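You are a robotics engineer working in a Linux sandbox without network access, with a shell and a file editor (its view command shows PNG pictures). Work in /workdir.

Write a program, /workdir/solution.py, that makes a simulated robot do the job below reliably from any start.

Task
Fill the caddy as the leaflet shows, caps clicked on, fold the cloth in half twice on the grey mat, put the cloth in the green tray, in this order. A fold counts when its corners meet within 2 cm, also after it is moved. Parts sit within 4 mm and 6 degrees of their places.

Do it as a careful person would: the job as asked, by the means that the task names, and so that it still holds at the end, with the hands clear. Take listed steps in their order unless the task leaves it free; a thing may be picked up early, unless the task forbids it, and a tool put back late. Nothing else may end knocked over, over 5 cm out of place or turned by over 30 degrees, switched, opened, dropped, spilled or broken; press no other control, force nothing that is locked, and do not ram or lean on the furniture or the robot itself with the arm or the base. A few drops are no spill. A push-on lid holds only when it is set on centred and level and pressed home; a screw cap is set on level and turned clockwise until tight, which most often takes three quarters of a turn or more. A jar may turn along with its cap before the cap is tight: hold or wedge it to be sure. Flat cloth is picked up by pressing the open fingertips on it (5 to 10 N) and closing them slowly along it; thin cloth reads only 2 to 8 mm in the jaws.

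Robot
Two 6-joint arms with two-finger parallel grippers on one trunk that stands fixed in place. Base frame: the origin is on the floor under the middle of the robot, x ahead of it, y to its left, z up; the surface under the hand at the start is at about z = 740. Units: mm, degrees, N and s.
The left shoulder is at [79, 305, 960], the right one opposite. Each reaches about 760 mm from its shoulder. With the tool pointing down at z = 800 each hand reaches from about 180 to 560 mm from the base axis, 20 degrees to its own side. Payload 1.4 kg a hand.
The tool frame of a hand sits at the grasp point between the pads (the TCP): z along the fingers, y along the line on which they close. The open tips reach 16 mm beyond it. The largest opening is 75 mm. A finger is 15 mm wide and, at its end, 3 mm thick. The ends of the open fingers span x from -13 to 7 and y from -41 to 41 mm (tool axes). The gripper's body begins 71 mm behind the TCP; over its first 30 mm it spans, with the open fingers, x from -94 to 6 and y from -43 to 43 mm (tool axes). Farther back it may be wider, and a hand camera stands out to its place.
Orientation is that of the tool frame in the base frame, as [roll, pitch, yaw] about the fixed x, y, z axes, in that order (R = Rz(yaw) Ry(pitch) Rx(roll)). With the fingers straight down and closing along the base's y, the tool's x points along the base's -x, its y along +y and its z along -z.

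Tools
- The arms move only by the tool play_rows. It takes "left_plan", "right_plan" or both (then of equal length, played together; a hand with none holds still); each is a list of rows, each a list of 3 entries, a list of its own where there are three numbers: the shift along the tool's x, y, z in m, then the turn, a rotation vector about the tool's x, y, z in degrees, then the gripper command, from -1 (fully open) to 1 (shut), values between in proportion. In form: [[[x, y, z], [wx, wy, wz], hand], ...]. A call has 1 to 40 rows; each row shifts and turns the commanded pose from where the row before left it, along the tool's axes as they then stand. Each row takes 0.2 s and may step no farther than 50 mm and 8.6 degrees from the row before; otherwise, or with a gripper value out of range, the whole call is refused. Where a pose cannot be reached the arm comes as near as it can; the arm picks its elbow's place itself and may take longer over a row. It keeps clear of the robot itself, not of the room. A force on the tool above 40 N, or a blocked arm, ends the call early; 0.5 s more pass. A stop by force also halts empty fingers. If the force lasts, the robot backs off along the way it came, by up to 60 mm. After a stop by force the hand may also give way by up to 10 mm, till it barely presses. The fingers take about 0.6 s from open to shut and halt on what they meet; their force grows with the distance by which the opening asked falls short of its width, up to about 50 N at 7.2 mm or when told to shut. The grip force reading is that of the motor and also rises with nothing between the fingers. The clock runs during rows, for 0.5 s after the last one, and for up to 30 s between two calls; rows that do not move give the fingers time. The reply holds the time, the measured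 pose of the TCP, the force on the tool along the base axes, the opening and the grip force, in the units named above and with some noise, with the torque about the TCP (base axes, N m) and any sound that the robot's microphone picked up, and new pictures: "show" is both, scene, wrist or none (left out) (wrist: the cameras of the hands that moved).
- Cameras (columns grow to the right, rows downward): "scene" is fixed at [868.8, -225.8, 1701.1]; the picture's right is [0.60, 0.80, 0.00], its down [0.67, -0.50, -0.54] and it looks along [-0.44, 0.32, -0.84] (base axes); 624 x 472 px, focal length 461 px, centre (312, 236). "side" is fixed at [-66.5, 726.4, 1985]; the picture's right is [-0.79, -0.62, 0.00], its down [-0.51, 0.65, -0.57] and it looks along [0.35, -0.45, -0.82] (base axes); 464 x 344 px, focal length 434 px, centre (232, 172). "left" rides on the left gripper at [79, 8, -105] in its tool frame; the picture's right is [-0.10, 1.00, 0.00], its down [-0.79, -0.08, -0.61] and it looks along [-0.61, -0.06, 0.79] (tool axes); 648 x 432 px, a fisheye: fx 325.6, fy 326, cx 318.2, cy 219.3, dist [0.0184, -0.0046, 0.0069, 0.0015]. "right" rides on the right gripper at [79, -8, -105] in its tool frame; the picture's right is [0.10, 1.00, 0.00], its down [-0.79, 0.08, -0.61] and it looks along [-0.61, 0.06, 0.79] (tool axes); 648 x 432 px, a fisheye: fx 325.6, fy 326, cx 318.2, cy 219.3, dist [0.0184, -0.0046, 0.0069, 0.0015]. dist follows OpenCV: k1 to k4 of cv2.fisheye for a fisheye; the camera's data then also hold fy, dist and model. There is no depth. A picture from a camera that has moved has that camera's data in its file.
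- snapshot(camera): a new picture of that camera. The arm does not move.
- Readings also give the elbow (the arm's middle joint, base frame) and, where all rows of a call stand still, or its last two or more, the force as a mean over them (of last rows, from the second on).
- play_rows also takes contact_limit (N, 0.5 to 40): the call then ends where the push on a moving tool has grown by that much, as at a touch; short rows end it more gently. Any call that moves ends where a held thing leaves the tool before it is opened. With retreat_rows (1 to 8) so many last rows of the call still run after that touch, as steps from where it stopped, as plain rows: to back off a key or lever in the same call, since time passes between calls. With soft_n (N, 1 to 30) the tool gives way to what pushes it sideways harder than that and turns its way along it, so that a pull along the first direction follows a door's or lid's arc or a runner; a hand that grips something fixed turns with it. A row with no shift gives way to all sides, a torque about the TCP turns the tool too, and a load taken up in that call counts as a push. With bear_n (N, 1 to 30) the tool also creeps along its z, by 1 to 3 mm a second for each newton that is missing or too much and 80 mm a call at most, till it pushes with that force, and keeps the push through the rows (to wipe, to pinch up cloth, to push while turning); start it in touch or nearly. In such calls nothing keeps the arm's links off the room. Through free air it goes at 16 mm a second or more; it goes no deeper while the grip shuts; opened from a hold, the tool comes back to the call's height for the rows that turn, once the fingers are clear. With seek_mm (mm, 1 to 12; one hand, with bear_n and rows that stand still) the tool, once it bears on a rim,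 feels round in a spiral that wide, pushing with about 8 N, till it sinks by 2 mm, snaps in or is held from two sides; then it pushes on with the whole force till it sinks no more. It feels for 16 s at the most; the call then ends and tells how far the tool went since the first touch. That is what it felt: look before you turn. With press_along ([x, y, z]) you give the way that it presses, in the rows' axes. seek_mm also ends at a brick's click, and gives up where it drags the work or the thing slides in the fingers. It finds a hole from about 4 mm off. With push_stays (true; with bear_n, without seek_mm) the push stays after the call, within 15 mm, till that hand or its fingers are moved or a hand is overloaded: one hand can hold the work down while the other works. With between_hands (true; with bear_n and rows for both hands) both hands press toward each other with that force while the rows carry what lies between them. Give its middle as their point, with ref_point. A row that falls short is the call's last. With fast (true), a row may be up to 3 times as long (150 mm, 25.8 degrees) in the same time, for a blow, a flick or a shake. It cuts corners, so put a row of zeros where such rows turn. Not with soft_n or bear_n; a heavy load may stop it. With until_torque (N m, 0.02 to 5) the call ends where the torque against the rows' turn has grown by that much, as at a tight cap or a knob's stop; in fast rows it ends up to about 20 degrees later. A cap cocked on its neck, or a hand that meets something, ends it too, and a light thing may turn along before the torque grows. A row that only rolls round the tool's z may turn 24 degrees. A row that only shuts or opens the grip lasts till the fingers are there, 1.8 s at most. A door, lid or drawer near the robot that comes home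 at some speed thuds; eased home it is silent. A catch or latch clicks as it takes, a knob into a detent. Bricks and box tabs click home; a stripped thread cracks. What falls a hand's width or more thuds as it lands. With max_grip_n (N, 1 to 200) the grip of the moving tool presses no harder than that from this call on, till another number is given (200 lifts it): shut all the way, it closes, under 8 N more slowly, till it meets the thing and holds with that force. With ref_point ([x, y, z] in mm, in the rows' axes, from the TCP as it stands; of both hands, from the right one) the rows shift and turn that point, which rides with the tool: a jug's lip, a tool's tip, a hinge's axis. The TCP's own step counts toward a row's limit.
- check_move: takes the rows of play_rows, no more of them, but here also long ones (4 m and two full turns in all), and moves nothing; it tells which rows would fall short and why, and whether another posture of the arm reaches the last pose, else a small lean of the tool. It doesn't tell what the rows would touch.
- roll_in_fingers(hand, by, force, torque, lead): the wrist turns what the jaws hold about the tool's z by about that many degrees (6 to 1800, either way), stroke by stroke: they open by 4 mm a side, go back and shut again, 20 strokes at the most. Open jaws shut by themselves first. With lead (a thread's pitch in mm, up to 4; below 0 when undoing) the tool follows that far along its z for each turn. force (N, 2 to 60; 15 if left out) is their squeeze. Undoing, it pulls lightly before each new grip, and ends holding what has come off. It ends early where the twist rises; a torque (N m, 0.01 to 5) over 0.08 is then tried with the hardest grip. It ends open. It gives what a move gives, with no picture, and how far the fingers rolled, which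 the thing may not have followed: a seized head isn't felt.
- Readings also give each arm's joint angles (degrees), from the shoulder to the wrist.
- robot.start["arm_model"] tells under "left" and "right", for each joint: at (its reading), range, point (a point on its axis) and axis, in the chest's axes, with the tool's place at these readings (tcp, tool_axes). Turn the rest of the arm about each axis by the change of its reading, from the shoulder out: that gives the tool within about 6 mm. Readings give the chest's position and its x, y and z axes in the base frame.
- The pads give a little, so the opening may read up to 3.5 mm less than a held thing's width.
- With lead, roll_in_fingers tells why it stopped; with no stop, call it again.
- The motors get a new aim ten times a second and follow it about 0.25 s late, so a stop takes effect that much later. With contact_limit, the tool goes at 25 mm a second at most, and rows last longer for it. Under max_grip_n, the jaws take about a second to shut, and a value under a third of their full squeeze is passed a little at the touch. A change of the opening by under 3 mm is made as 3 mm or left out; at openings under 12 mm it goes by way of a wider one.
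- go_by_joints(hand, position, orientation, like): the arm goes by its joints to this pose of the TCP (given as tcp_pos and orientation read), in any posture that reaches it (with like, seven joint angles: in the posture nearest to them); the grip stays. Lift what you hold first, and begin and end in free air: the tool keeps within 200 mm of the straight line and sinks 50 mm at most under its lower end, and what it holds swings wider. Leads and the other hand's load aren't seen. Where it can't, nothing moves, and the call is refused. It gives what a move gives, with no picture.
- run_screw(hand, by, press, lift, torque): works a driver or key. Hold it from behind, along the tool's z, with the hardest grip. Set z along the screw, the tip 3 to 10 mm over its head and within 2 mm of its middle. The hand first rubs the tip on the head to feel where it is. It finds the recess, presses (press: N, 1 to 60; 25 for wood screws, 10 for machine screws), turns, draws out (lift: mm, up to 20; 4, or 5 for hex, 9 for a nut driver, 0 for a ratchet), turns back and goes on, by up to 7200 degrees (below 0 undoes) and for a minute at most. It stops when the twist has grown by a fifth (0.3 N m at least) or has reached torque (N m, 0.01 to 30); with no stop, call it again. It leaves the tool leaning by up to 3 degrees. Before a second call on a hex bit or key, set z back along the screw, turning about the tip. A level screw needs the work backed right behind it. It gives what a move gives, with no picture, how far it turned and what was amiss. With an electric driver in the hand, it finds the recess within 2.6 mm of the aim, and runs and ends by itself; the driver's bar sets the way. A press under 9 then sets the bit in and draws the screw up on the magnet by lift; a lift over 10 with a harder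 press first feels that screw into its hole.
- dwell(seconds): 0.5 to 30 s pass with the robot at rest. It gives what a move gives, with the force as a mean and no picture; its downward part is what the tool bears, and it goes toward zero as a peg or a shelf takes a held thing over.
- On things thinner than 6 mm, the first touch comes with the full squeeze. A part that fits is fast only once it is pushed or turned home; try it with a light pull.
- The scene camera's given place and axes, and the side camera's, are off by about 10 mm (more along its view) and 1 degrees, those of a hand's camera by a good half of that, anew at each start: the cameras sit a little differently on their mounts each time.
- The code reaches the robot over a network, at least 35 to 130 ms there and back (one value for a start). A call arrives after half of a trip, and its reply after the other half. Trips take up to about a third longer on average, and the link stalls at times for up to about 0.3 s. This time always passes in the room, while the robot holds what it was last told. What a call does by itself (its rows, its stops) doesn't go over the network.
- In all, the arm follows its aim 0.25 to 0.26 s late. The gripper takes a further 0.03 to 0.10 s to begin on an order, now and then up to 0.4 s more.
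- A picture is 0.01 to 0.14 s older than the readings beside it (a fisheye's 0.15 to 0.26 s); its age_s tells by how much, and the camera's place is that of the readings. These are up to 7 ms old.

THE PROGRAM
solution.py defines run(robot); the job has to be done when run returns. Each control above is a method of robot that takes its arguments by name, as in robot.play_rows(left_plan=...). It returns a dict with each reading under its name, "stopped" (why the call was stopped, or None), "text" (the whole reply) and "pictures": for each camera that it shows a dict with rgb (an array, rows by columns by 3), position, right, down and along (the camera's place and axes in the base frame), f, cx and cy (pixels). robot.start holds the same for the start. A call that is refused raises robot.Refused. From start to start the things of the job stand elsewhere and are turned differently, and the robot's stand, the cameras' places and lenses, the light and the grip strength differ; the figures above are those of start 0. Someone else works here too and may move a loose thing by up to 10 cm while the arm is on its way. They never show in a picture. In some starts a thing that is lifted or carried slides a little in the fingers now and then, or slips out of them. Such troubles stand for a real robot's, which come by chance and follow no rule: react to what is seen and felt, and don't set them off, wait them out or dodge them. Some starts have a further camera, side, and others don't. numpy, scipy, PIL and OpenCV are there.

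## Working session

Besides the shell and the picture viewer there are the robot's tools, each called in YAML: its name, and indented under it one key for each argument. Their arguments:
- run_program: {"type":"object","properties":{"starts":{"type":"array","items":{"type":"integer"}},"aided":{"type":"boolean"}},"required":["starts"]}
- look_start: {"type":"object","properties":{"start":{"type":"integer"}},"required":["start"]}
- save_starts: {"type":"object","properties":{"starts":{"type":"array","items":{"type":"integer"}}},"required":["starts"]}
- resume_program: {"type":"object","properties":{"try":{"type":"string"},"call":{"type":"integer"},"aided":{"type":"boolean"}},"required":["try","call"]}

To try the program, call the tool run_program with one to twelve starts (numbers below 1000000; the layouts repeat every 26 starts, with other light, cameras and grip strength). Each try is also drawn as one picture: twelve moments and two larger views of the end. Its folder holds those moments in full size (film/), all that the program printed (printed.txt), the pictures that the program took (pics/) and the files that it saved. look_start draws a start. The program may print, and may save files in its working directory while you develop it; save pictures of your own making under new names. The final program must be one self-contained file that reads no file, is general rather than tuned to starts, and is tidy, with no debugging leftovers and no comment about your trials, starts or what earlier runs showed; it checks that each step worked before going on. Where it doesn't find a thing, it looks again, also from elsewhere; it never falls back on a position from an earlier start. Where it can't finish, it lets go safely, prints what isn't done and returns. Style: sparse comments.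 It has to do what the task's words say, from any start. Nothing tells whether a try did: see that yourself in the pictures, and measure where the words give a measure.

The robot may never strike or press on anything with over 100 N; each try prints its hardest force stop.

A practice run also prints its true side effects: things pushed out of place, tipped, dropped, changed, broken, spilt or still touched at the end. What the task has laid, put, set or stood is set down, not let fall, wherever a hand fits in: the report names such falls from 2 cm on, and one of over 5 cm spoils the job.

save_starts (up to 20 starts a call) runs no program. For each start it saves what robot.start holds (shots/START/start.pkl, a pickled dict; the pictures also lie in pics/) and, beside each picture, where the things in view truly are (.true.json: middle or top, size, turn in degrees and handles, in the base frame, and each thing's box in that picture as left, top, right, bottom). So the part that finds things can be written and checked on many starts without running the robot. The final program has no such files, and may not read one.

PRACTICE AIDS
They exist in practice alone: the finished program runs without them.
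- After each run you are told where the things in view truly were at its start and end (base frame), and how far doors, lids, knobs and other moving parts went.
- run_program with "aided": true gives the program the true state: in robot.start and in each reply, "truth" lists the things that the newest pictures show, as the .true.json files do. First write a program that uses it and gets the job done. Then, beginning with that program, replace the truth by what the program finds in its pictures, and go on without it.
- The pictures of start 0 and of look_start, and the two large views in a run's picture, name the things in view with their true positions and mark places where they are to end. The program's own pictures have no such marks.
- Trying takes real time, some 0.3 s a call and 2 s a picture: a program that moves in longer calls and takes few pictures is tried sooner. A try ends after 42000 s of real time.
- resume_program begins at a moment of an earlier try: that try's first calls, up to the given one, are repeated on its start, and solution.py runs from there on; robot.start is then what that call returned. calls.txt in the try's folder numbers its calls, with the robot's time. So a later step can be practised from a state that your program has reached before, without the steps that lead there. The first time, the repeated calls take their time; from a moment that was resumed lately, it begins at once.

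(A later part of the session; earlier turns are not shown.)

```bash
cd /workdir && ./cz.sh 127 | cut -c1-330; python3 tt.py 127 raised lifted
```

```text
== 127_start0 e(0.2,-2.2) l7 z-0.8,1.2,0.9 s4.2 o1.9 e(-2.9,-1.6) r1 z1.2,1.9,1.7 s3.4 o1.9 insets [24 -19] [23 26] span 270 trailed 63 126,4,249|106,38,237|273 307 top 250 o1.9 o1.9 laid28 o1.9
TURN_OVER 78 -299,10,0|-298,-3,-9|303 291 top 13 site [0 -8] left e(-1.3,-0.7) l1 z0.6,1.0,1.0 s2.5 o1.9 e(-3.7,-1.7) r2 z0.6,1.4,1.3 s2.2 o1.7 insets [24 -25] [21 23] span 274 [-12 150] [4 -151] laid3 o1.7
FOLD_ONCE 125 -7,0,15|5,5,1|292 296 top 16 e(0.6,7.5) l9 z-0.3,2.3,1.5 s1.3 o2.1 raised 136 -48,-40,46|5,5,0|262 295 top 49 o2.1 blue 1.00 21 e(0.2,6.6) l9 z-0.1,2.6,1.7 s1.7 o2.3 raised 153 -6,6,16|6,6,0|261 256 top 58 o2.3 blue 0.00 21 inset -23 23 laid15 o2.3
FOLD_AGAIN 162 2,-6,0|5,6,1|-8,5,14|S20 xy 15 top 32 e(-1.9,-6.4) r18 z1.1,5.7,5.5 s5.1 o2.1
lifted 176 -6,1,12|5,6,1|-29,23,47|S60 xy 38 top 51 o1.5
STUCK missed
== 127_start14 e(0.3,-2.1) l1 z-0.7,0.2,0.5 s2.6 o2.2 e(-0.9,-0.2) r3 z-0.5,0.6,0.5 s1.9 o2.5 insets [20 -21] [23 25] span 272 trailed 34 130,-11,236|109,32,233|264 307 top 246 o2.0 o2.5 laid19 o2.5
TURN_OVER 48 -298,9,-10|-300,-11,-12|309 289 top 13 site [0 22] left e(-0.8,-1.9) l1 z0.2,0.7,0.5 s3.6 o1.9 e(-1.2,1.0) r2 z0.5,0.9,0.8 s2.1 o1.6 insets [23 -26] [18 22] span 285 e(-2.5,-1.7) r1 z0.1,0.6,0.5 s2.6 o2.6 insets [23 -26] [24 25] span 263 [6 168] [-15 -129] laid0 o1.8
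FOLD_ONCE 107 3,-23,14|8,-19,4|290 294 top 25 e(1.0,-5.7) l9 z1.2,3.7,3.3 s-2.5 o1.4 raised 122 -38,-50,51|11,-16,3|265 295 top 53 o1.3 blue 1.00 21
STUCK a straight move is out of reach
== 127_start4 e(0.2,-1.1) l1 z-1.1,-0.5,-0.3 s2.1 o2.1 e(-1.0,0.1) r1 z-0.3,0.5,0.5 s-0.3 o1.9 insets [22 -22] [20 22] span 274 trailed 74 127,0,237|106,40,235|266 307 top 247 o2.1 o1.9 laid24 o1.9
TURN_OVER 89 -297,-6,-12|-294,-28,-12|309 287 top 13 site [0 7] left e(0.0,-0.6) l1 z-0.5,-0.1,-0.1 s1.8 o2.5 e(-1.4,0.3) r1 z0.4,1.0,0.8 s1.6 o0.0 e(-18.4,-9.6) r1 z0.3,0.9,0.7 s-0.1 o2.1 insets [23 -24] [22 23] span 267 [-2 164] [3 -135] laid0 o1.7
FOLD_ONCE 145 -4,-7,15|-5,-5,-1|291 293 top 16 e(1.3,4.1) l11 z-1.3,1.2,0.8 s2.1 o2.1 raised 156 -43,-45,49|-4,-4,0|259 292 top 50 o2.1 blue 1.00 21 e(5.6,3.8) l11 z-0.9,1.7,0.8 s-2.2 o1.7 raised 173 -48,-44,56|0,-1,2|260 292 top 57 o1.7 blue 1.00 21 e(6.9,7.3) l11 z-1.1,1.5,0.7 s-1.4 o3.0 raised 188 -1,1,13|0,-1,2|254 251 top 5
FOLD_AGAIN 198 -1,-0,6|1,0,2|-24,15,2|S30 xy 30 top 37 e(2.7,-4.2) r17 z0.2,5.1,2.8 s-2.1 o1.7
lifted 211 -28,20,44|-2,-1,1|-34,22,35|S56 xy 40 top 60 o1.7
STUCK missed
0: rais c3(8,5,11) rais c0(2,4,2) c3(11,5,18) lift c0(-4,8,-4) c1(-7,-29,-51) c2(-15,-30,-49) c3(-3,-24,-39)
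14: rais c3(-17,-3,16)
4: rais c3(2,4,13) rais c3(7,4,19) rais c0(5,5,0) c3(6,5,13) lift c0(3,6,-9) c1(-3,-34,-44) c2(-1,-33,-43) c3(1,1,-0)
```

```bash
cd /workdir && for r in 059 060 061 067 068 073; do for d in runs/${r}_*; do echo "== $d"; grep -vE "^(restored|check)" $d/out.txt | sed 's/  */ /g' | cut -c1-110 | head -12; done; done; cat dev/st2.py | head -30
```

```text
== runs/059_start3
VARIANT {'steps': ['fold_once', 'fold_again', 'stow'], 'option': 'S'}
 refit tray 0.91 moved [-1.5 -0.4 1.9] err [-0.1 -0.2 1. ] tilt None
 sides [102. 163.8 154.5 146. ]
 sides [162. 158.1 152.6 146.1]
 tray lean, pitch 0.0 30.0
over 184 c3 -25, 131, 1| 2, -3, 2| -17, -1, 3| -12, -15, 5| SPREAD 20 top 27 75.0 54.9 
 pinch right tilt 31 z -1.1 4.0 -> 1.4 inner slid -11.1 opening 4.2
scooped 190 c3 -25, 131, 1| 0, 2, 2| -16, -1, 3| -7, -22, 3| SPREAD 25 top 40 75.0 3.1 
stowed 199 c3 245,-225, 3| 4, -4, 3| -8, -17, 4| 22, -49, 0| SPREAD 54 top 28 75.0 40.0 
== runs/060_start3
VARIANT {'steps': ['fold_once', 'fold_again', 'stow'], 'option': 'F'}
 refit tray 0.92 moved [-1.6 -1.3 1.9] err [-0.2 -1.2 1.1] tilt None
 sides [104.1 161.3 154.3 148. ]
 sides [162. 158.1 152.5 148.1]
 tray lean, pitch 0.0 30.0
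over 184 c3 -25, 131, 1| 2, -3, 2| -17, -1, 3| -12, -15, 5| SPREAD 20 top 27 75.0 54.9 
 pinch right tilt 28 z -1.6 4.9 -> 4.9 inner slid -11.8 opening 4.8
scooped 190 c3 -34, 106, 29| 0, 12, 7| -3, 14, 6| 4, -23, 10| SPREAD 38 top 45 75.0 4.5 
stowed 199 c3 215,-344, 3| 57, -40, 0| 60, -36, 2| 26, -58, 0| SPREAD 70 top 24 75.0 40.3 
== runs/061_start3
VARIANT {'steps': ['fold_once', 'fold_again', 'stow'], 'option': 'N'}
 refit tray 0.92 moved [-1.6 -1.3 1.9] err [-0.2 -1.2 1.1] tilt None
 sides [104.1 161.3 154.5 146. ]
 sides [162. 158.1 152.6 146.1]
 tray lean, pitch 0.0 30.0
over 184 c3 -25, 131, 1| 2, -3, 2| -17, -1, 3| -12, -15, 5| SPREAD 20 top 27 75.0 54.9 
 pinch right tilt 30 z -1.1 4.1 -> 1.1 inner slid -7.1 opening 3.4
scooped 194 c3 -28, 132, 2| -1, 0, 2| -13, 0, 6| -3, -16, 3| SPREAD 19 top 60 75.0 3.4 
stowed 203 c3 251,-408, 3| 32, 36, 0| 19, 25, 3| 8, 21, 6| SPREAD 48 top 39 75.0 40.3 
== runs/067_start3
VARIANT {}
start 172 c3 -25, 131, 1| 2, -3, 2| -17, -1, 3| -12, -15, 5| SPREAD 20 top 27 72.0 39.8 
 sides 2 [170.3 148.3 146. 154. ]
 pinch right tilt 30 z -0.9 2.5 -> 1.7 inner slid -4.1 opening 6.7
scooped 186 c3 -24, 129, 1| 2, -1, 2| -15, 3, 3| -29, -19, 5| SPREAD 36 top 39 75.0 3.4 
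heading error 2.096477530672715 pitch 30.0
tow 188 c3 18, 64, 1| 12, -2, 2| -3, -8, 3| 1, -34, 5| SPREAD 34 top 61 75.0 3.4 
tow 190 c3 126, -29, 1| 11, 0, 2| -2, -9, 3| 2, -33, 5| SPREAD 34 top 76 75.0 3.4 
tow 192 c3 252,-123, -1| 11, -9, 2| -5, -9, 3| -17, -33, 5| SPREAD 37 top 83 75.0 3.4 
tow 194 c3 274,-252, 3| 5, -14, 2| -13, -6, 3| -24, -35, 5| SPREAD 43 top 51 75.0 3.4 
open 195 c3 274,-253, 3| 5, -12, 2| -14, -4, 3| -26, -28, 5| SPREAD 39 top 40 75.0 40.3 
final 198 c3 274,-253, 3| 5, -12, 2| -14, -4, 3| -26, -28, 5| SPREAD 39 top 40 75.0 40.3 
== runs/068_start3
VARIANT {'gap': 6, 'h': 40, 'side': 3}
start 172 c3 -25, 131, 1| 2, -3, 2| -17, -1, 3| -12, -15, 5| SPREAD 20 top 27 72.0 39.8 
 sides 2 [170.3 148.3 146. 154. ]
 pinch right tilt 30 z -0.8 2.9 -> 1.3 inner slid 5.0 opening 11.2
scooped 188 c3 -24, 131, 1| -1, 2, 2| -16, 5, 2| -9, -9, 3| SPREAD 17 top 35 75.0 11.2 
heading error 1.909354645020997 pitch 30.0
tow 190 c3 -8, 76, 1| 20, -7, 2| 12, -13, 3| 28, -22, 3| SPREAD 36 top 58 75.0 11.2 
tow 192 c3 99, -25, 1| 21, -3, 2| 14, -12, 3| 33, -16, 3| SPREAD 37 top 67 75.0 11.2 
tow 194 c3 227,-110, -1| 18, -18, 3| 8, -21, 4| 23, -37, 2| SPREAD 44 top 73 75.0 11.2 
tow 196 c3 254,-226, 3| 9, -23, 3| -7, -21, 4| 5, -42, 3| SPREAD 42 top 48 75.0 11.2 
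open 197 c3 254,-226, 3| 9, -23, 3| -7, -20, 4| 5, -42, 4| SPREAD 42 top 32 75.0 40.3 
final 200 c3 254,-226, 3| 9, -23, 3| -7, -20, 4| 5, -42, 4| SPREAD 42 top 32 75.0 40.3 
== runs/073_start3
VARIANT {'cycles': [{'path': [[(0, 25), (30, 100), (110, 170), (200, 215), (260, 215)], [(200, 165), (130, 110
start 172 c3 -25, 131, 1| 2, -3, 2| -17, -1, 3| -12, -15, 5| SPREAD 20 top 27 72.0 39.8 
{'path': [[(0, 25), (30, 100), (110, 170), (200, 215), (260, 215)], [(200, 165), (130, 110), (55, 62), (0, 14)
 sides 2 [178.1 153.8 146. 154. ]
over 180 c3 -25, 131, 1| 2, -3, 2| -17, -1, 3| -12, -15, 5| SPREAD 20 top 27 75.0 54.9 
 pinch right tilt 7 z -0.3 3.9 -> 2.4 inner slid 0.4 opening 4.5
scooped 186 c3 -25, 132, 1| 2, -3, 1| -15, 0, 3| -6, -15, 3| SPREAD 17 top 26 75.0 4.5 
 z [21. 45. 58. 17.]
p0 188 c3 40, 162, 17| -3, 5, 4| -15, 40, 28| 37, 32, 41| SPREAD 64 top 223 75.0 4.2 
 z [4. 1. 9. 2.]
p1 190 c3 9, 137, 2| -7, 4, 2| -51, 21, -1| -16, -26, 7| SPREAD 59 top 32 75.0 4.5 
released 193 c3 9, 137, 2| -7, 4, 2| -51, 21, -1| -16, -26, 6| SPREAD 59 top 28 75.0 45.1 
def tow(start, heading, marks, length=115.):
    path, tail = [], start + length * heading
    for a, b in zip([start] + marks, marks):
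        for p in np.linspace(a, b, int(norm(b - a) / 4) + 2)[1:]:
            heading = unit(tail - p); tail = p + length * heading; path.append((p, heading))
    return path
def run(robot):
    robot = Rec(robot)
    try:
        pick_variant(); b = restore(Folder, robot); b.tell('start'); a = b.right
        quad = b.quad(b.far[1] - 77 * (b.mat.R[:, 0] + b.mat.R[:, 1]), MAT + 6)
        axis = b.tray.pose.R[:, np.abs(b.tray.pose.R[0, :2]).argmax()]; ahead = unit(level(axis * np.sign(axis[0]), 0)); trail = np.cross(UP, ahead)
        edge, way = (quad[1] + quad[2]) / 2, np.cross(UP, unit(quad[2] - quad[1])); end = level(b.tray.pose.p) - 48 * trail - 8 * ahead
        pitch = b.posture(a, end + 14 * UP, trail, -1)[2]; h = K('h', 45); w = h + 10; L = K('lean', 4)
        T = b.posture(a, level(edge + way * (h - 10) / 2, MAT + w / 2 * np.radians(L) + K('lift', 1)), way, -1, [L], 0, pitch, w)[0]
        b.park(b.left); b.hover(a, T, w); b.scoop(a, T, way, K('force', 6), K('gap', 0)); b.tell('scooped', None, b.look(a)); g = level(a.grasp)
        opts = [tow(g, way, [end + 175 * trail + d * ahead, end], K('len', 115)) for d in range(0, 50, 5)]
        path = min(opts, key=lambda p: abs(bearing(p[-1][1]) - bearing(trail))); log('heading error', bearing(path[-1][1]) - bearing(trail), 'pitch', pitch)
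        vias = []
        for p, t in path[3::5] + path[-1:]:
            z = min(K('z', 43), 14 + .6 * norm(p - end), 10 + max(K('z', 43) - .25 * ((p - end) @ trail - 200), K('z0', 10)))
            vias.append(b.posture(a, p + z * UP, t, -1, pitch=pitch, width=5)[0])
        for part in np.array_split(np.arange(len(vias)), 4):
            b.carry({a: [vias[k] for k in part]}, 25); b.shot('tow'); b.tell('tow')
        b.carry({a: [vias[-1].shifted(-15 * trail)]}, 5, 40); b.tell('open')
        b.carry({a: [b.posture(a, b.tip(a) + 70 * UP, trail, -1, pitch=pitch)[0]]}); b.park(a); b.shot('end'); b.tell('final')
    except Exception: print(traceback.format_exc()[-300:]); log(traceback.format_exc())
```

```bash
cd /workdir
python3 - <<'E'
from ed import *
f='src/m_cloth.py'
B=open('dev/old8_cloth.txt').read()
sub(f,"DRAPE = [(115, 245), (115, 200), (75, 170), (15, 120), (-38, 75)]","DRAPE = [(170, 245), (170, 200), (130, 160), (80, 105), (35, 45), (15, 22)]")
block(f,"    def trailing(",None,B[B.index("    def shift_tray("):])
sub(f,"K('deepest', 24)","K('deepest', 58)")
sub(f,"K('corner', 80) * way","(108 - K('deepest', 58)) * way")
sub(f,"self.unroll({arm: (spot, onward)}, 20, 4, K('iron4', 0))","self.turned = np.array([onward, np.cross(onward, UP), -UP]).T @ np.array([-way, np.cross(way, UP), UP])  # dev\n        self.unroll({arm: (spot, onward)}, K('deepest', 58), 4, K('iron4', 0))")
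sub(f,"def unroll(self, hinges, depth, layers):","def unroll(self, hinges, depth, layers, iron=3):")
sub(f,"low, wide, comb = 5 + 2 * layers, depth + 8, depth - K('comb', 12)","low, wide, comb = 5 + 2 * layers, min(depth + 8, 44 if layers < 4 else 30), depth - K('comb', 12)")
sub(f,"""        self.carry(poses((comb, 1 - low)), 4, free=False)
        self.play({arm: np.linspace(arm.order, self.bearing_on(arm, -3 * UP, TIP), 4)[1:] for arm in hinges})
""","""        if iron:
            self.carry(poses((comb, 1 - low)), 4, free=False)
            self.play({arm: np.linspace(arm.order, self.bearing_on(arm, -iron * UP, TIP), 4)[1:] for arm in hinges})
""")
sub(f,"        self.carry({arm: [arm.tool().shifted(22 * UP + 5 * way), self.holding(arm, level(arm.grasp + 15","        self.tell('scooped', None, self.look(arm))  # dev\n        self.carry({arm: [arm.tool().shifted(22 * UP + 5 * way), self.holding(arm, level(arm.grasp + 15")
f='src/l_pinch.py'
sub(f,"range(-39, 64 + 27 * (pitch > 0), 3)","range(-39, 64, 3)")
sub(f,"THICK = {1: 1.5, 2: 2.2}","THICK = {1: 1.5, 2: 2.2, 4: 3.3}\nPRESS = {1: (2, 8), 2: (1.5, 3.5), 4: (3.5, 10)}")
sub(f,"2 * way - 8 * UP if layers == 1 else K('side', 1.5) * way - K('f2', 3.5) * UP","PRESS[layers] @ np.array([way, -UP])")
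sub('dev/cgo.py',"        pick_variant()\n","        pick_variant(); THICK.update(K('thick', {})); PRESS.update(K('press', {}))\n")
E
cat > rs.sh <<'E'
#!/bin/bash
# rs.sh RUN.. : stow lines of resumed runs
for r in "$@"; do for d in runs/${r}_*; do echo "== $d $(grep VARIANT $d/out.txt | cut -c9-)"; grep -E "^(end|stack|scooped|lifted|hung|laid|down|freed|combed|dragged|STOW|STUCK|.*Error| +pinch)" $d/out.txt | sed 's/ [0-9]* c3 [^|]*|//; s/  */ /g; s/\([,|]\) /\1/g' | cut -c1-100; done; done
E
chmod +x rs.sh; ./var.sh 126 "[dict(), dict(deepest=33)]" dbg cdbg cgo; python3 t34.py "{}" "[4]" | sed 's/site.*gain//' | cut -c1-200
```

```text
4         tilt 28 gap 30 | stow tilt 66 gap 30 | 
```

resume_program:
  try: "126_start4"
  call: 130
  aided: true

```text
start 4: the program ran to its end; ended at 407 s after 53 calls; force stops 0; side effects: none; picture: runs/131_start4/film.png
truly, at the start (base frame, mm): marker caddy middle [601.0, 348.0, 763.0], turned 131.0 degrees; black marker middle [373.0, 447.0, 755.0], turned -90.0 degrees; blue marker middle [373.0, 535.0, 755.0], turned -90.0 degrees; red marker middle [373.0, 405.0, 755.0], turned -90.0 degrees; green marker middle [373.0, 491.0, 755.0], turned -90.0 degrees; board eraser middle [580.0, 525.0, 755.0], turned 60.0 degrees; board spray bottle middle [388.0, 284.0, 798.0], turned -156.0 degrees; black marker cap middle [320.0, 331.0, 750.0], turned -85.0 degrees; blue marker cap middle [431.0, 357.0, 750.0], turned -128.0 degrees; red marker cap middle [476.0, 251.0, 751.0], turned 85.0 degrees; green marker cap middle [487.0, 554.0, 750.0], turned 136.0 degrees; cloth middle [511.0, 55.0, 744.0], its own corners [[341.0, 189.0, 743.0], [376.0, -115.0, 743.0], [681.0, -74.0, 743.0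], [648.0, 213.0, 743.0]], 99% lying open; grey mat top [484.0, 45.0, 742.0], turned -90.0 degrees; tray top [662.0, -274.0, 744.0], turned -88.0 degrees
truly, at the end (base frame, mm): marker caddy middle [601.0, 348.0, 763.0], turned 131.0 degrees; black marker middle [373.0, 447.0, 755.0], turned -90.0 degrees; blue marker middle [373.0, 535.0, 755.0], turned -90.0 degrees; red marker middle [373.0, 405.0, 755.0], turned -90.0 degrees; green marker middle [373.0, 491.0, 755.0], turned -90.0 degrees; board eraser middle [580.0, 525.0, 755.0], turned 60.0 degrees; board spray bottle middle [575.0, 406.0, 804.0], turned -99.0 degrees; black marker cap middle [320.0, 331.0, 750.0], turned -85.0 degrees; blue marker cap middle [431.0, 357.0, 750.0], turned -128.0 degrees; red marker cap middle [476.0, 251.0, 751.0], turned 85.0 degrees; green marker cap middle [487.0, 554.0, 750.0], turned 136.0 degrees; cloth middle [662.0, -259.0, 758.0], its own corners [[587.0, -201.0, 759.0], [588.0, -221.0, 748.0], [607.0, -227.0, 753.0], [583.0, -188.0, 746.0]], 23% lying open; grey mat top [484.0, 45.0, 742.0], turned -90.0 degrees; tray top [655.0, -276.0, 744.0], turned -90.0 degrees
calls 183 real 223
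```

resume_program:
  try: "126_start4"
  call: 130
  aided: true

```text
start 4: the program ran to its end; ended at 341 s after 27 calls; force stops 0; side effects: wb cloth is still touched; picture: runs/132_start4/film.png
truly, at the start (base frame, mm): marker caddy middle [601.0, 348.0, 763.0], turned 131.0 degrees; black marker middle [373.0, 447.0, 755.0], turned -90.0 degrees; blue marker middle [373.0, 535.0, 755.0], turned -90.0 degrees; red marker middle [373.0, 405.0, 755.0], turned -90.0 degrees; green marker middle [373.0, 491.0, 755.0], turned -90.0 degrees; board eraser middle [580.0, 525.0, 755.0], turned 60.0 degrees; board spray bottle middle [388.0, 284.0, 798.0], turned -156.0 degrees; black marker cap middle [320.0, 331.0, 750.0], turned -85.0 degrees; blue marker cap middle [431.0, 357.0, 750.0], turned -128.0 degrees; red marker cap middle [476.0, 251.0, 751.0], turned 85.0 degrees; green marker cap middle [487.0, 554.0, 750.0], turned 136.0 degrees; cloth middle [511.0, 55.0, 744.0], its own corners [[341.0, 189.0, 743.0], [376.0, -115.0, 743.0], [681.0, -74.0, 743.0], [648.0, 213.0, 743.0]], 99% lying open; grey mat top [484.0, 45.0, 742.0], turned -90.0 degrees; tray top [662.0, -274.0, 744.0], turned -88.0 degrees
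truly, at the end (base frame, mm): marker caddy middle [601.0, 348.0, 763.0], turned 131.0 degrees; black marker middle [373.0, 447.0, 755.0], turned -90.0 degrees; blue marker middle [373.0, 535.0, 755.0], turned -90.0 degrees; red marker middle [373.0, 405.0, 755.0], turned -90.0 degrees; green marker middle [373.0, 491.0, 755.0], turned -90.0 degrees; board eraser middle [580.0, 525.0, 755.0], turned 60.0 degrees; board spray bottle middle [575.0, 406.0, 804.0], turned -99.0 degrees; black marker cap middle [320.0, 331.0, 750.0], turned -85.0 degrees; blue marker cap middle [431.0, 357.0, 750.0], turned -128.0 degrees; red marker cap middle [476.0, 251.0, 751.0], turned 85.0 degrees; green marker cap middle [487.0, 554.0, 750.0], turned 136.0 degrees; cloth middle [398.0, -25.0, 752.0], its own corners [[434.0, -53.0, 804.0], [430.0, -58.0, 804.0], [464.0, -96.0, 743.0], [427.0, -58.0, 803.0]], 26% lying open; grey mat top [484.0, 45.0, 742.0], turned -90.0 degrees; tray top [585.0, -283.0, 744.0], turned -89.0 degrees; green tray middle [585.0, -283.0, 755.0], turned -89.0 degrees; blue charging module middle [559.0, -440.0, 762.0], turned -87.0 degrees
calls 157 real 76
```

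```bash
cd /workdir && ./rs.sh 131 132; python3 tt.py 131 scooped;  python3 tt.py 132 scooped
```

```text
== runs/131_start4 {}
end right 5,4,7|2,-1,7|-7,7,10|SPREAD 14 xy 12 top 22 75.0 64.0 err 5.7,-5.2
 pinch right tilt 13 z -1.2 2.6 -> 1.5 inner slid 0.6 opening 4.2
scooped 14,8,15|-2,-6,13|5,-3,39|SPREAD 39 xy 21 top 43 75.0 4.0 
lifted 12,11,15|-4,-3,13|-0,3,39|SPREAD 39 xy 21 top 85 75.0 4.0 
hung -3,6,21|-12,-6,6|-27,-6,28|SPREAD 39 xy 27 top 274 75.0 4.0 
laid15 7,8,-19|-7,-5,-11|-6,-7,-38|SPREAD 39 xy 20 top 57 75.0 4.0 
combed 26,-21,-6|6,-20,5|39,-25,7|SPREAD 47 xy 46 top 50 75.0 29.4 
STOW 26,-20,-6|6,-19,5|39,-24,7|SPREAD 46 xy 46 top 50 75.0 30.2 
== runs/132_start4 {'deepest': 33}
end right 5,4,7|2,-1,7|-7,7,10|SPREAD 14 xy 12 top 22 75.0 39.0 err 4.7,-6.2
 pinch right tilt 14 z -1.2 2.5 -> 2.3 inner slid 9.4 opening 3.2
scooped -15,28,18|-20,22,18|-22,22,18|SPREAD 36 xy 31 top 22 75.0 3.2 
lifted -31,42,61|-35,37,61|-38,37,60|SPREAD 80 xy 53 top 62 75.0 3.2 
STUCK missedTraceback (most recent call last):
  File "/workdir/tt.py", line 11, in <module>
    r=R[int(l.split()[1])-n0]; c=[t for t in r.get('truth') or [] if t['name']=='cloth']
      ~^^^^^^^^^^^^^^^^^^^^^^
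KeyError: 26
Traceback (most recent call last):
  File "/workdir/tt.py", line 11, in <module>
    r=R[int(l.split()[1])-n0]; c=[t for t in r.get('truth') or [] if t['name']=='cloth']
      ~^^^^^^^^^^^^^^^^^^^^^^
KeyError: 25
```

```bash
cd /workdir && sed -i "s/\[int(l.split()\[1\])-n0\]/[int(l.split()[1])]/" tt.py; python3 tt.py 131 scooped;  python3 tt.py 132 scooped; ./cv.sh 3 '13[12]*/v_*'
```

```text
4: scoo c0(-14,-2,14) c1(7,-2,12) c2(1,-2,-2) c3(1,1,38)
4: scoo c0(-8,-1,13) c1(-1,-1,13) c2(1,-35,3) c3(1,0,13)
```

View /workdir/tmp/a.png

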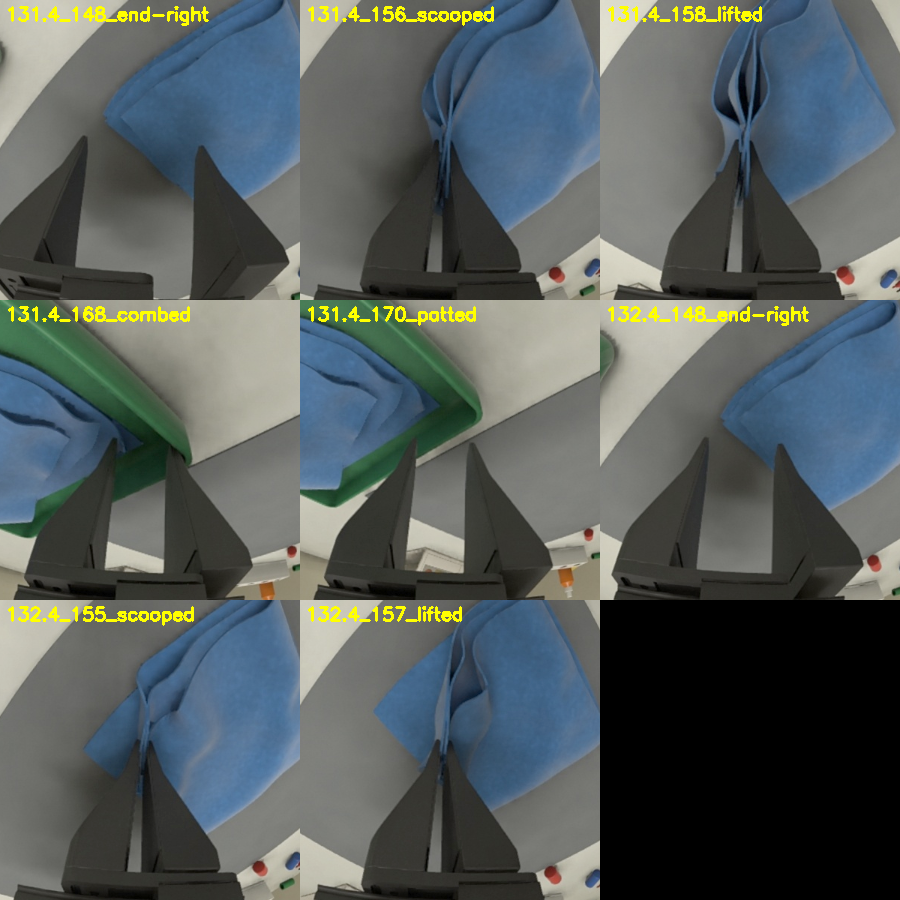

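```bash
cd /workdir
cat > dev/sp.py <<'E'
def run(robot):
    robot = Rec(robot)
    try:
        pick_variant(); b = restore(Folder, robot); arm = b.right; corner, edges = b.stack
        for trial in K('trials', [{}]):
            way = rot(2, trial.get('twist', -25)) @ -unit(sum(edges)); b.look(arm) if 'cloth' in robot.truth else b.shot('x')
            corner = level(b.corners()[2]); say = lambda tag: (cv2.imwrite('v_%03d_%s.jpg' % (robot.n, tag), b.look(arm).rgb[..., ::-1]), b.say(tag, arm, corner, way)); log(trial)
            facing, width = trial.get('facing', -1), trial.get('width', 66)
            def pose(on, up, lean, width=width):
                R = turn(-lean * np.cross(UP, way)) @ aim(bearing(way) + 90 * facing, 0)
                return Pose(corner + on * way + up * UP - R @ (TIP - [0, np.sign(R[:, 1] @ way) * width / 2, 0]), R)
            path = trial.get('path', [(13, 5, 10), (19, 10, 22), (25, 13, 36), (31, 15, 48), (48, 14, 48)])
            log('slack', [round(float(slack(arm.joints(pose(*p))))) for p in path])
            tool = pose(-8, 0, 8); point = TIP - [0, np.sign(tool.R[:, 1] @ way) * width / 2, 0]
            b.hover(arm, tool, width); b.touch(arm, tool, way - 2 * UP, point); say('touch')
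            z0 = arm.tool().carry(point[None])[0, 2] - MAT
            b.play({arm: arm.order + np.outer([4, 8, 12, 16], b.sideways(arm, way))}); say('push')
            b.carry({arm: [pose(8, z0, 8)]}, 2, free=False); say('ease')
            for p in path: b.carry({arm: [pose(p[0], p[1] + z0, p[2])]}, 3, free=False); say('lift')
            widths = np.r_[np.linspace(arm.opening, 13, 9)[1:], 0, 0]
            with suppress(Slipped): b.play({arm: arm.orders([arm.joints(pose(p[0], p[1] + z0, p[2], w)) for w in widths])}, [jaw(w) for w in widths])
            say('closed'); low = arm.tool(); b.carry({arm: [low.shifted(50 * UP + 10 * way)]}); say('up')
            b.carry({arm: [low]}); b.carry({arm: [pose(*p, 40)]}, 5, 40); b.carry({arm: [pose(-15, 15, p[2], 40), pose(-20, 60, 20, 40)]}, 8); say('free')
    except Exception: print(traceback.format_exc()[-300:]); log(traceback.format_exc())
E
./var.sh 126 "[dict()]" dbg cdbg sp; python3 - <<'E'
import os;src=open('/workdir/solution.py').read();G={'__name__':'x'};exec(src,G);globals().update(G)
d=undump(glob.glob('/workdir/runs/126_start4/ck_130*')[0]);arm=d['right'];corner,edges=d['stack'];print(corner)
for tw in (0,-15,-25,-35,-45):
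  way=rot(2,tw)@-unit(sum(edges))
  for facing in(1,-1):
    o=[]
    for lean in (8,25,40,48,55):
        R = turn(-lean * np.cross(UP, way)) @ aim(bearing(way) + 90 * facing, 0);q=arm.joints(Pose(corner+20*way+10*UP-R@(TIP - [0, np.sign(R[:, 1] @ way) * 33, 0]),R));o.append(slack(q))
    print(tw,round(bearing(way)),facing,np.array(o),q,R[:,2]@way)
E
```

```text
[ 481.8 -101.2  742. ]
0 134 1 [-45.6 -36.5 -26.5 -20.  -13.5] [ 11.3  73.4  51.9  92.5  43.8 131.5] 0.8191520442889919
0 134 -1 [ 24.8  10.9 -99.  -99.  -99. ] [nan nan nan nan nan nan] 0.8191520442889919
-15 119 1 [-61.5 -54.3 -45.4 -39.4 -32.9] [ 11.2  60.5  76.6  66.2  51.3 150.9] 0.8191520442889919
-15 119 -1 [ 25.   22.1  13.8   4.7 -99. ] [nan nan nan nan nan nan] 0.8191520442889919
-25 109 1 [-50.4 -57.4 -59.5 -54.9 -49.9] [ 11.7  53.   91.   45.6  54.1 167.9] 0.8191520442889919
-25 109 -1 [25.5 29.6 29.1 26.7 22.9] [ 12.8  72.5  50.3  65.1  54.3 -10. ] 0.8191520442889919
-35 99 1 [-39.5 -45.1 -49.8 -52.4 -54.8] [  12.8   46.7  104.1   22.7   54.2 -172.8] 0.8191520442889919
-35 99 -1 [26.5 37.2 43.2 40.8 33.7] [11.9 62.8 70.3 41.7 54.3  5.8] 0.8191520442889919
-45 89 1 [-28.9 -33.1 -35.5 -36.  -35.8] [  14.5   42.5  115.     0.8   51.2 -153.8] 0.8191520442889919
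-45 89 -1 [27.8 44.4 50.8 42.8 35.7] [11.3 56.  85.4 20.7 52.3 21.4] 0.8191520442889919
```

resume_program:
  try: "126_start4"
  call: 130
  aided: true

```text
start 4: the program ran to its end; ended at 310 s after 29 calls; force stops 0; side effects: none; picture: runs/133_start4/film.png
truly, at the start (base frame, mm): marker caddy middle [601.0, 348.0, 763.0], turned 131.0 degrees; black marker middle [373.0, 447.0, 755.0], turned -90.0 degrees; blue marker middle [373.0, 535.0, 755.0], turned -90.0 degrees; red marker middle [373.0, 405.0, 755.0], turned -90.0 degrees; green marker middle [373.0, 491.0, 755.0], turned -90.0 degrees; board eraser middle [580.0, 525.0, 755.0], turned 60.0 degrees; board spray bottle middle [388.0, 284.0, 798.0], turned -156.0 degrees; black marker cap middle [320.0, 331.0, 750.0], turned -85.0 degrees; blue marker cap middle [431.0, 357.0, 750.0], turned -128.0 degrees; red marker cap middle [476.0, 251.0, 751.0], turned 85.0 degrees; green marker cap middle [487.0, 554.0, 750.0], turned 136.0 degrees; cloth middle [511.0, 55.0, 744.0], its own corners [[341.0, 189.0, 743.0], [376.0, -115.0, 743.0], [681.0, -74.0, 743.0], [648.0, 213.0, 743.0]], 99% lying open; grey mat top [484.0, 45.0, 742.0], turned -90.0 degrees; tray top [662.0, -274.0, 744.0], turned -88.0 degrees
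truly, at the end (base frame, mm): marker caddy middle [601.0, 348.0, 763.0], turned 131.0 degrees; black marker middle [373.0, 447.0, 755.0], turned -90.0 degrees; blue marker middle [373.0, 535.0, 755.0], turned -90.0 degrees; red marker middle [373.0, 405.0, 755.0], turned -90.0 degrees; green marker middle [373.0, 491.0, 755.0], turned -90.0 degrees; board eraser middle [580.0, 525.0, 755.0], turned 60.0 degrees; board spray bottle middle [575.0, 406.0, 804.0], turned -99.0 degrees; black marker cap middle [320.0, 331.0, 750.0], turned -85.0 degrees; blue marker cap middle [431.0, 357.0, 750.0], turned -128.0 degrees; red marker cap middle [476.0, 251.0, 751.0], turned 85.0 degrees; green marker cap middle [487.0, 554.0, 750.0], turned 136.0 degrees; cloth middle [402.0, -25.0, 746.0], its own corners [[473.0, -95.0, 753.0], [455.0, -90.0, 752.0], [465.0, -96.0, 743.0], [406.0, -13.0, 747.0]], 27% lying open; grey mat top [484.0, 45.0, 742.0], turned -90.0 degrees; tray top [662.0, -274.0, 744.0], turned -88.0 degrees; green tray middle [662.0, -274.0, 755.0], turned -88.0 degrees; blue charging module middle [559.0, -440.0, 762.0], turned -87.0 degrees
```

```bash
cd /workdir && d=$(ls -d runs/1* | tail -1); echo $d; cut -c1-120 $d/out.txt; ./cv.sh 4 "${d#runs/}/v_*"
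```

```text
runs/133_start4
VARIANT {}
restored /workdir/runs/126_start4/ck_130_fold-again_268.6.pkl -8.602075405748904
{}
slack [28, 30, 30, 29, 32]
.touch  -7 -2 0.1 9.3 # 0 0 1|-2 -2 8|2 -6 8|9 5 11 65.7
.push   -2 -2 -0.1 7.2 # 0 0 1|-2 -2 8|2 -6 8|9 5 11 65.7
.ease   4 0 0.4 8.7 # 5 0 1|6 1 12|5 -5 16|10 4 14 65.5
.lift   12 1 5.3 16.2 # 14 2 6|15 3 16|16 -4 25|15 5 21 65.5
.lift   18 1 9.8 34.2 # 21 3 12|16 3 26|16 -1 33|17 6 27 65.5
.lift   23 1 12.4 50.6 # 26 2 14|16 2 29|17 -3 35|20 5 31 65.5
.lift   30 0 16.4 65.1 # 33 0 13|28 0 33|28 -4 41|30 5 39 65.5
.lift   47 1 12.9 61.5 # 46 1 10|66 -1 25|72 -7 32|84 -1 24 65.5
.closed 47 -0 14.1 14.9 # 14 -0 15|51 8 13|67 -8 33|75 -1 36 1.1
.up     57 0 61.4 62.3 # 9 0 9|61 9 60|113 14 21|117 21 5 1.1
.free   -20 1 59.5 73.3 # 7 1 1|15 9 10|5 -7 11|104 32 5 40.1
```

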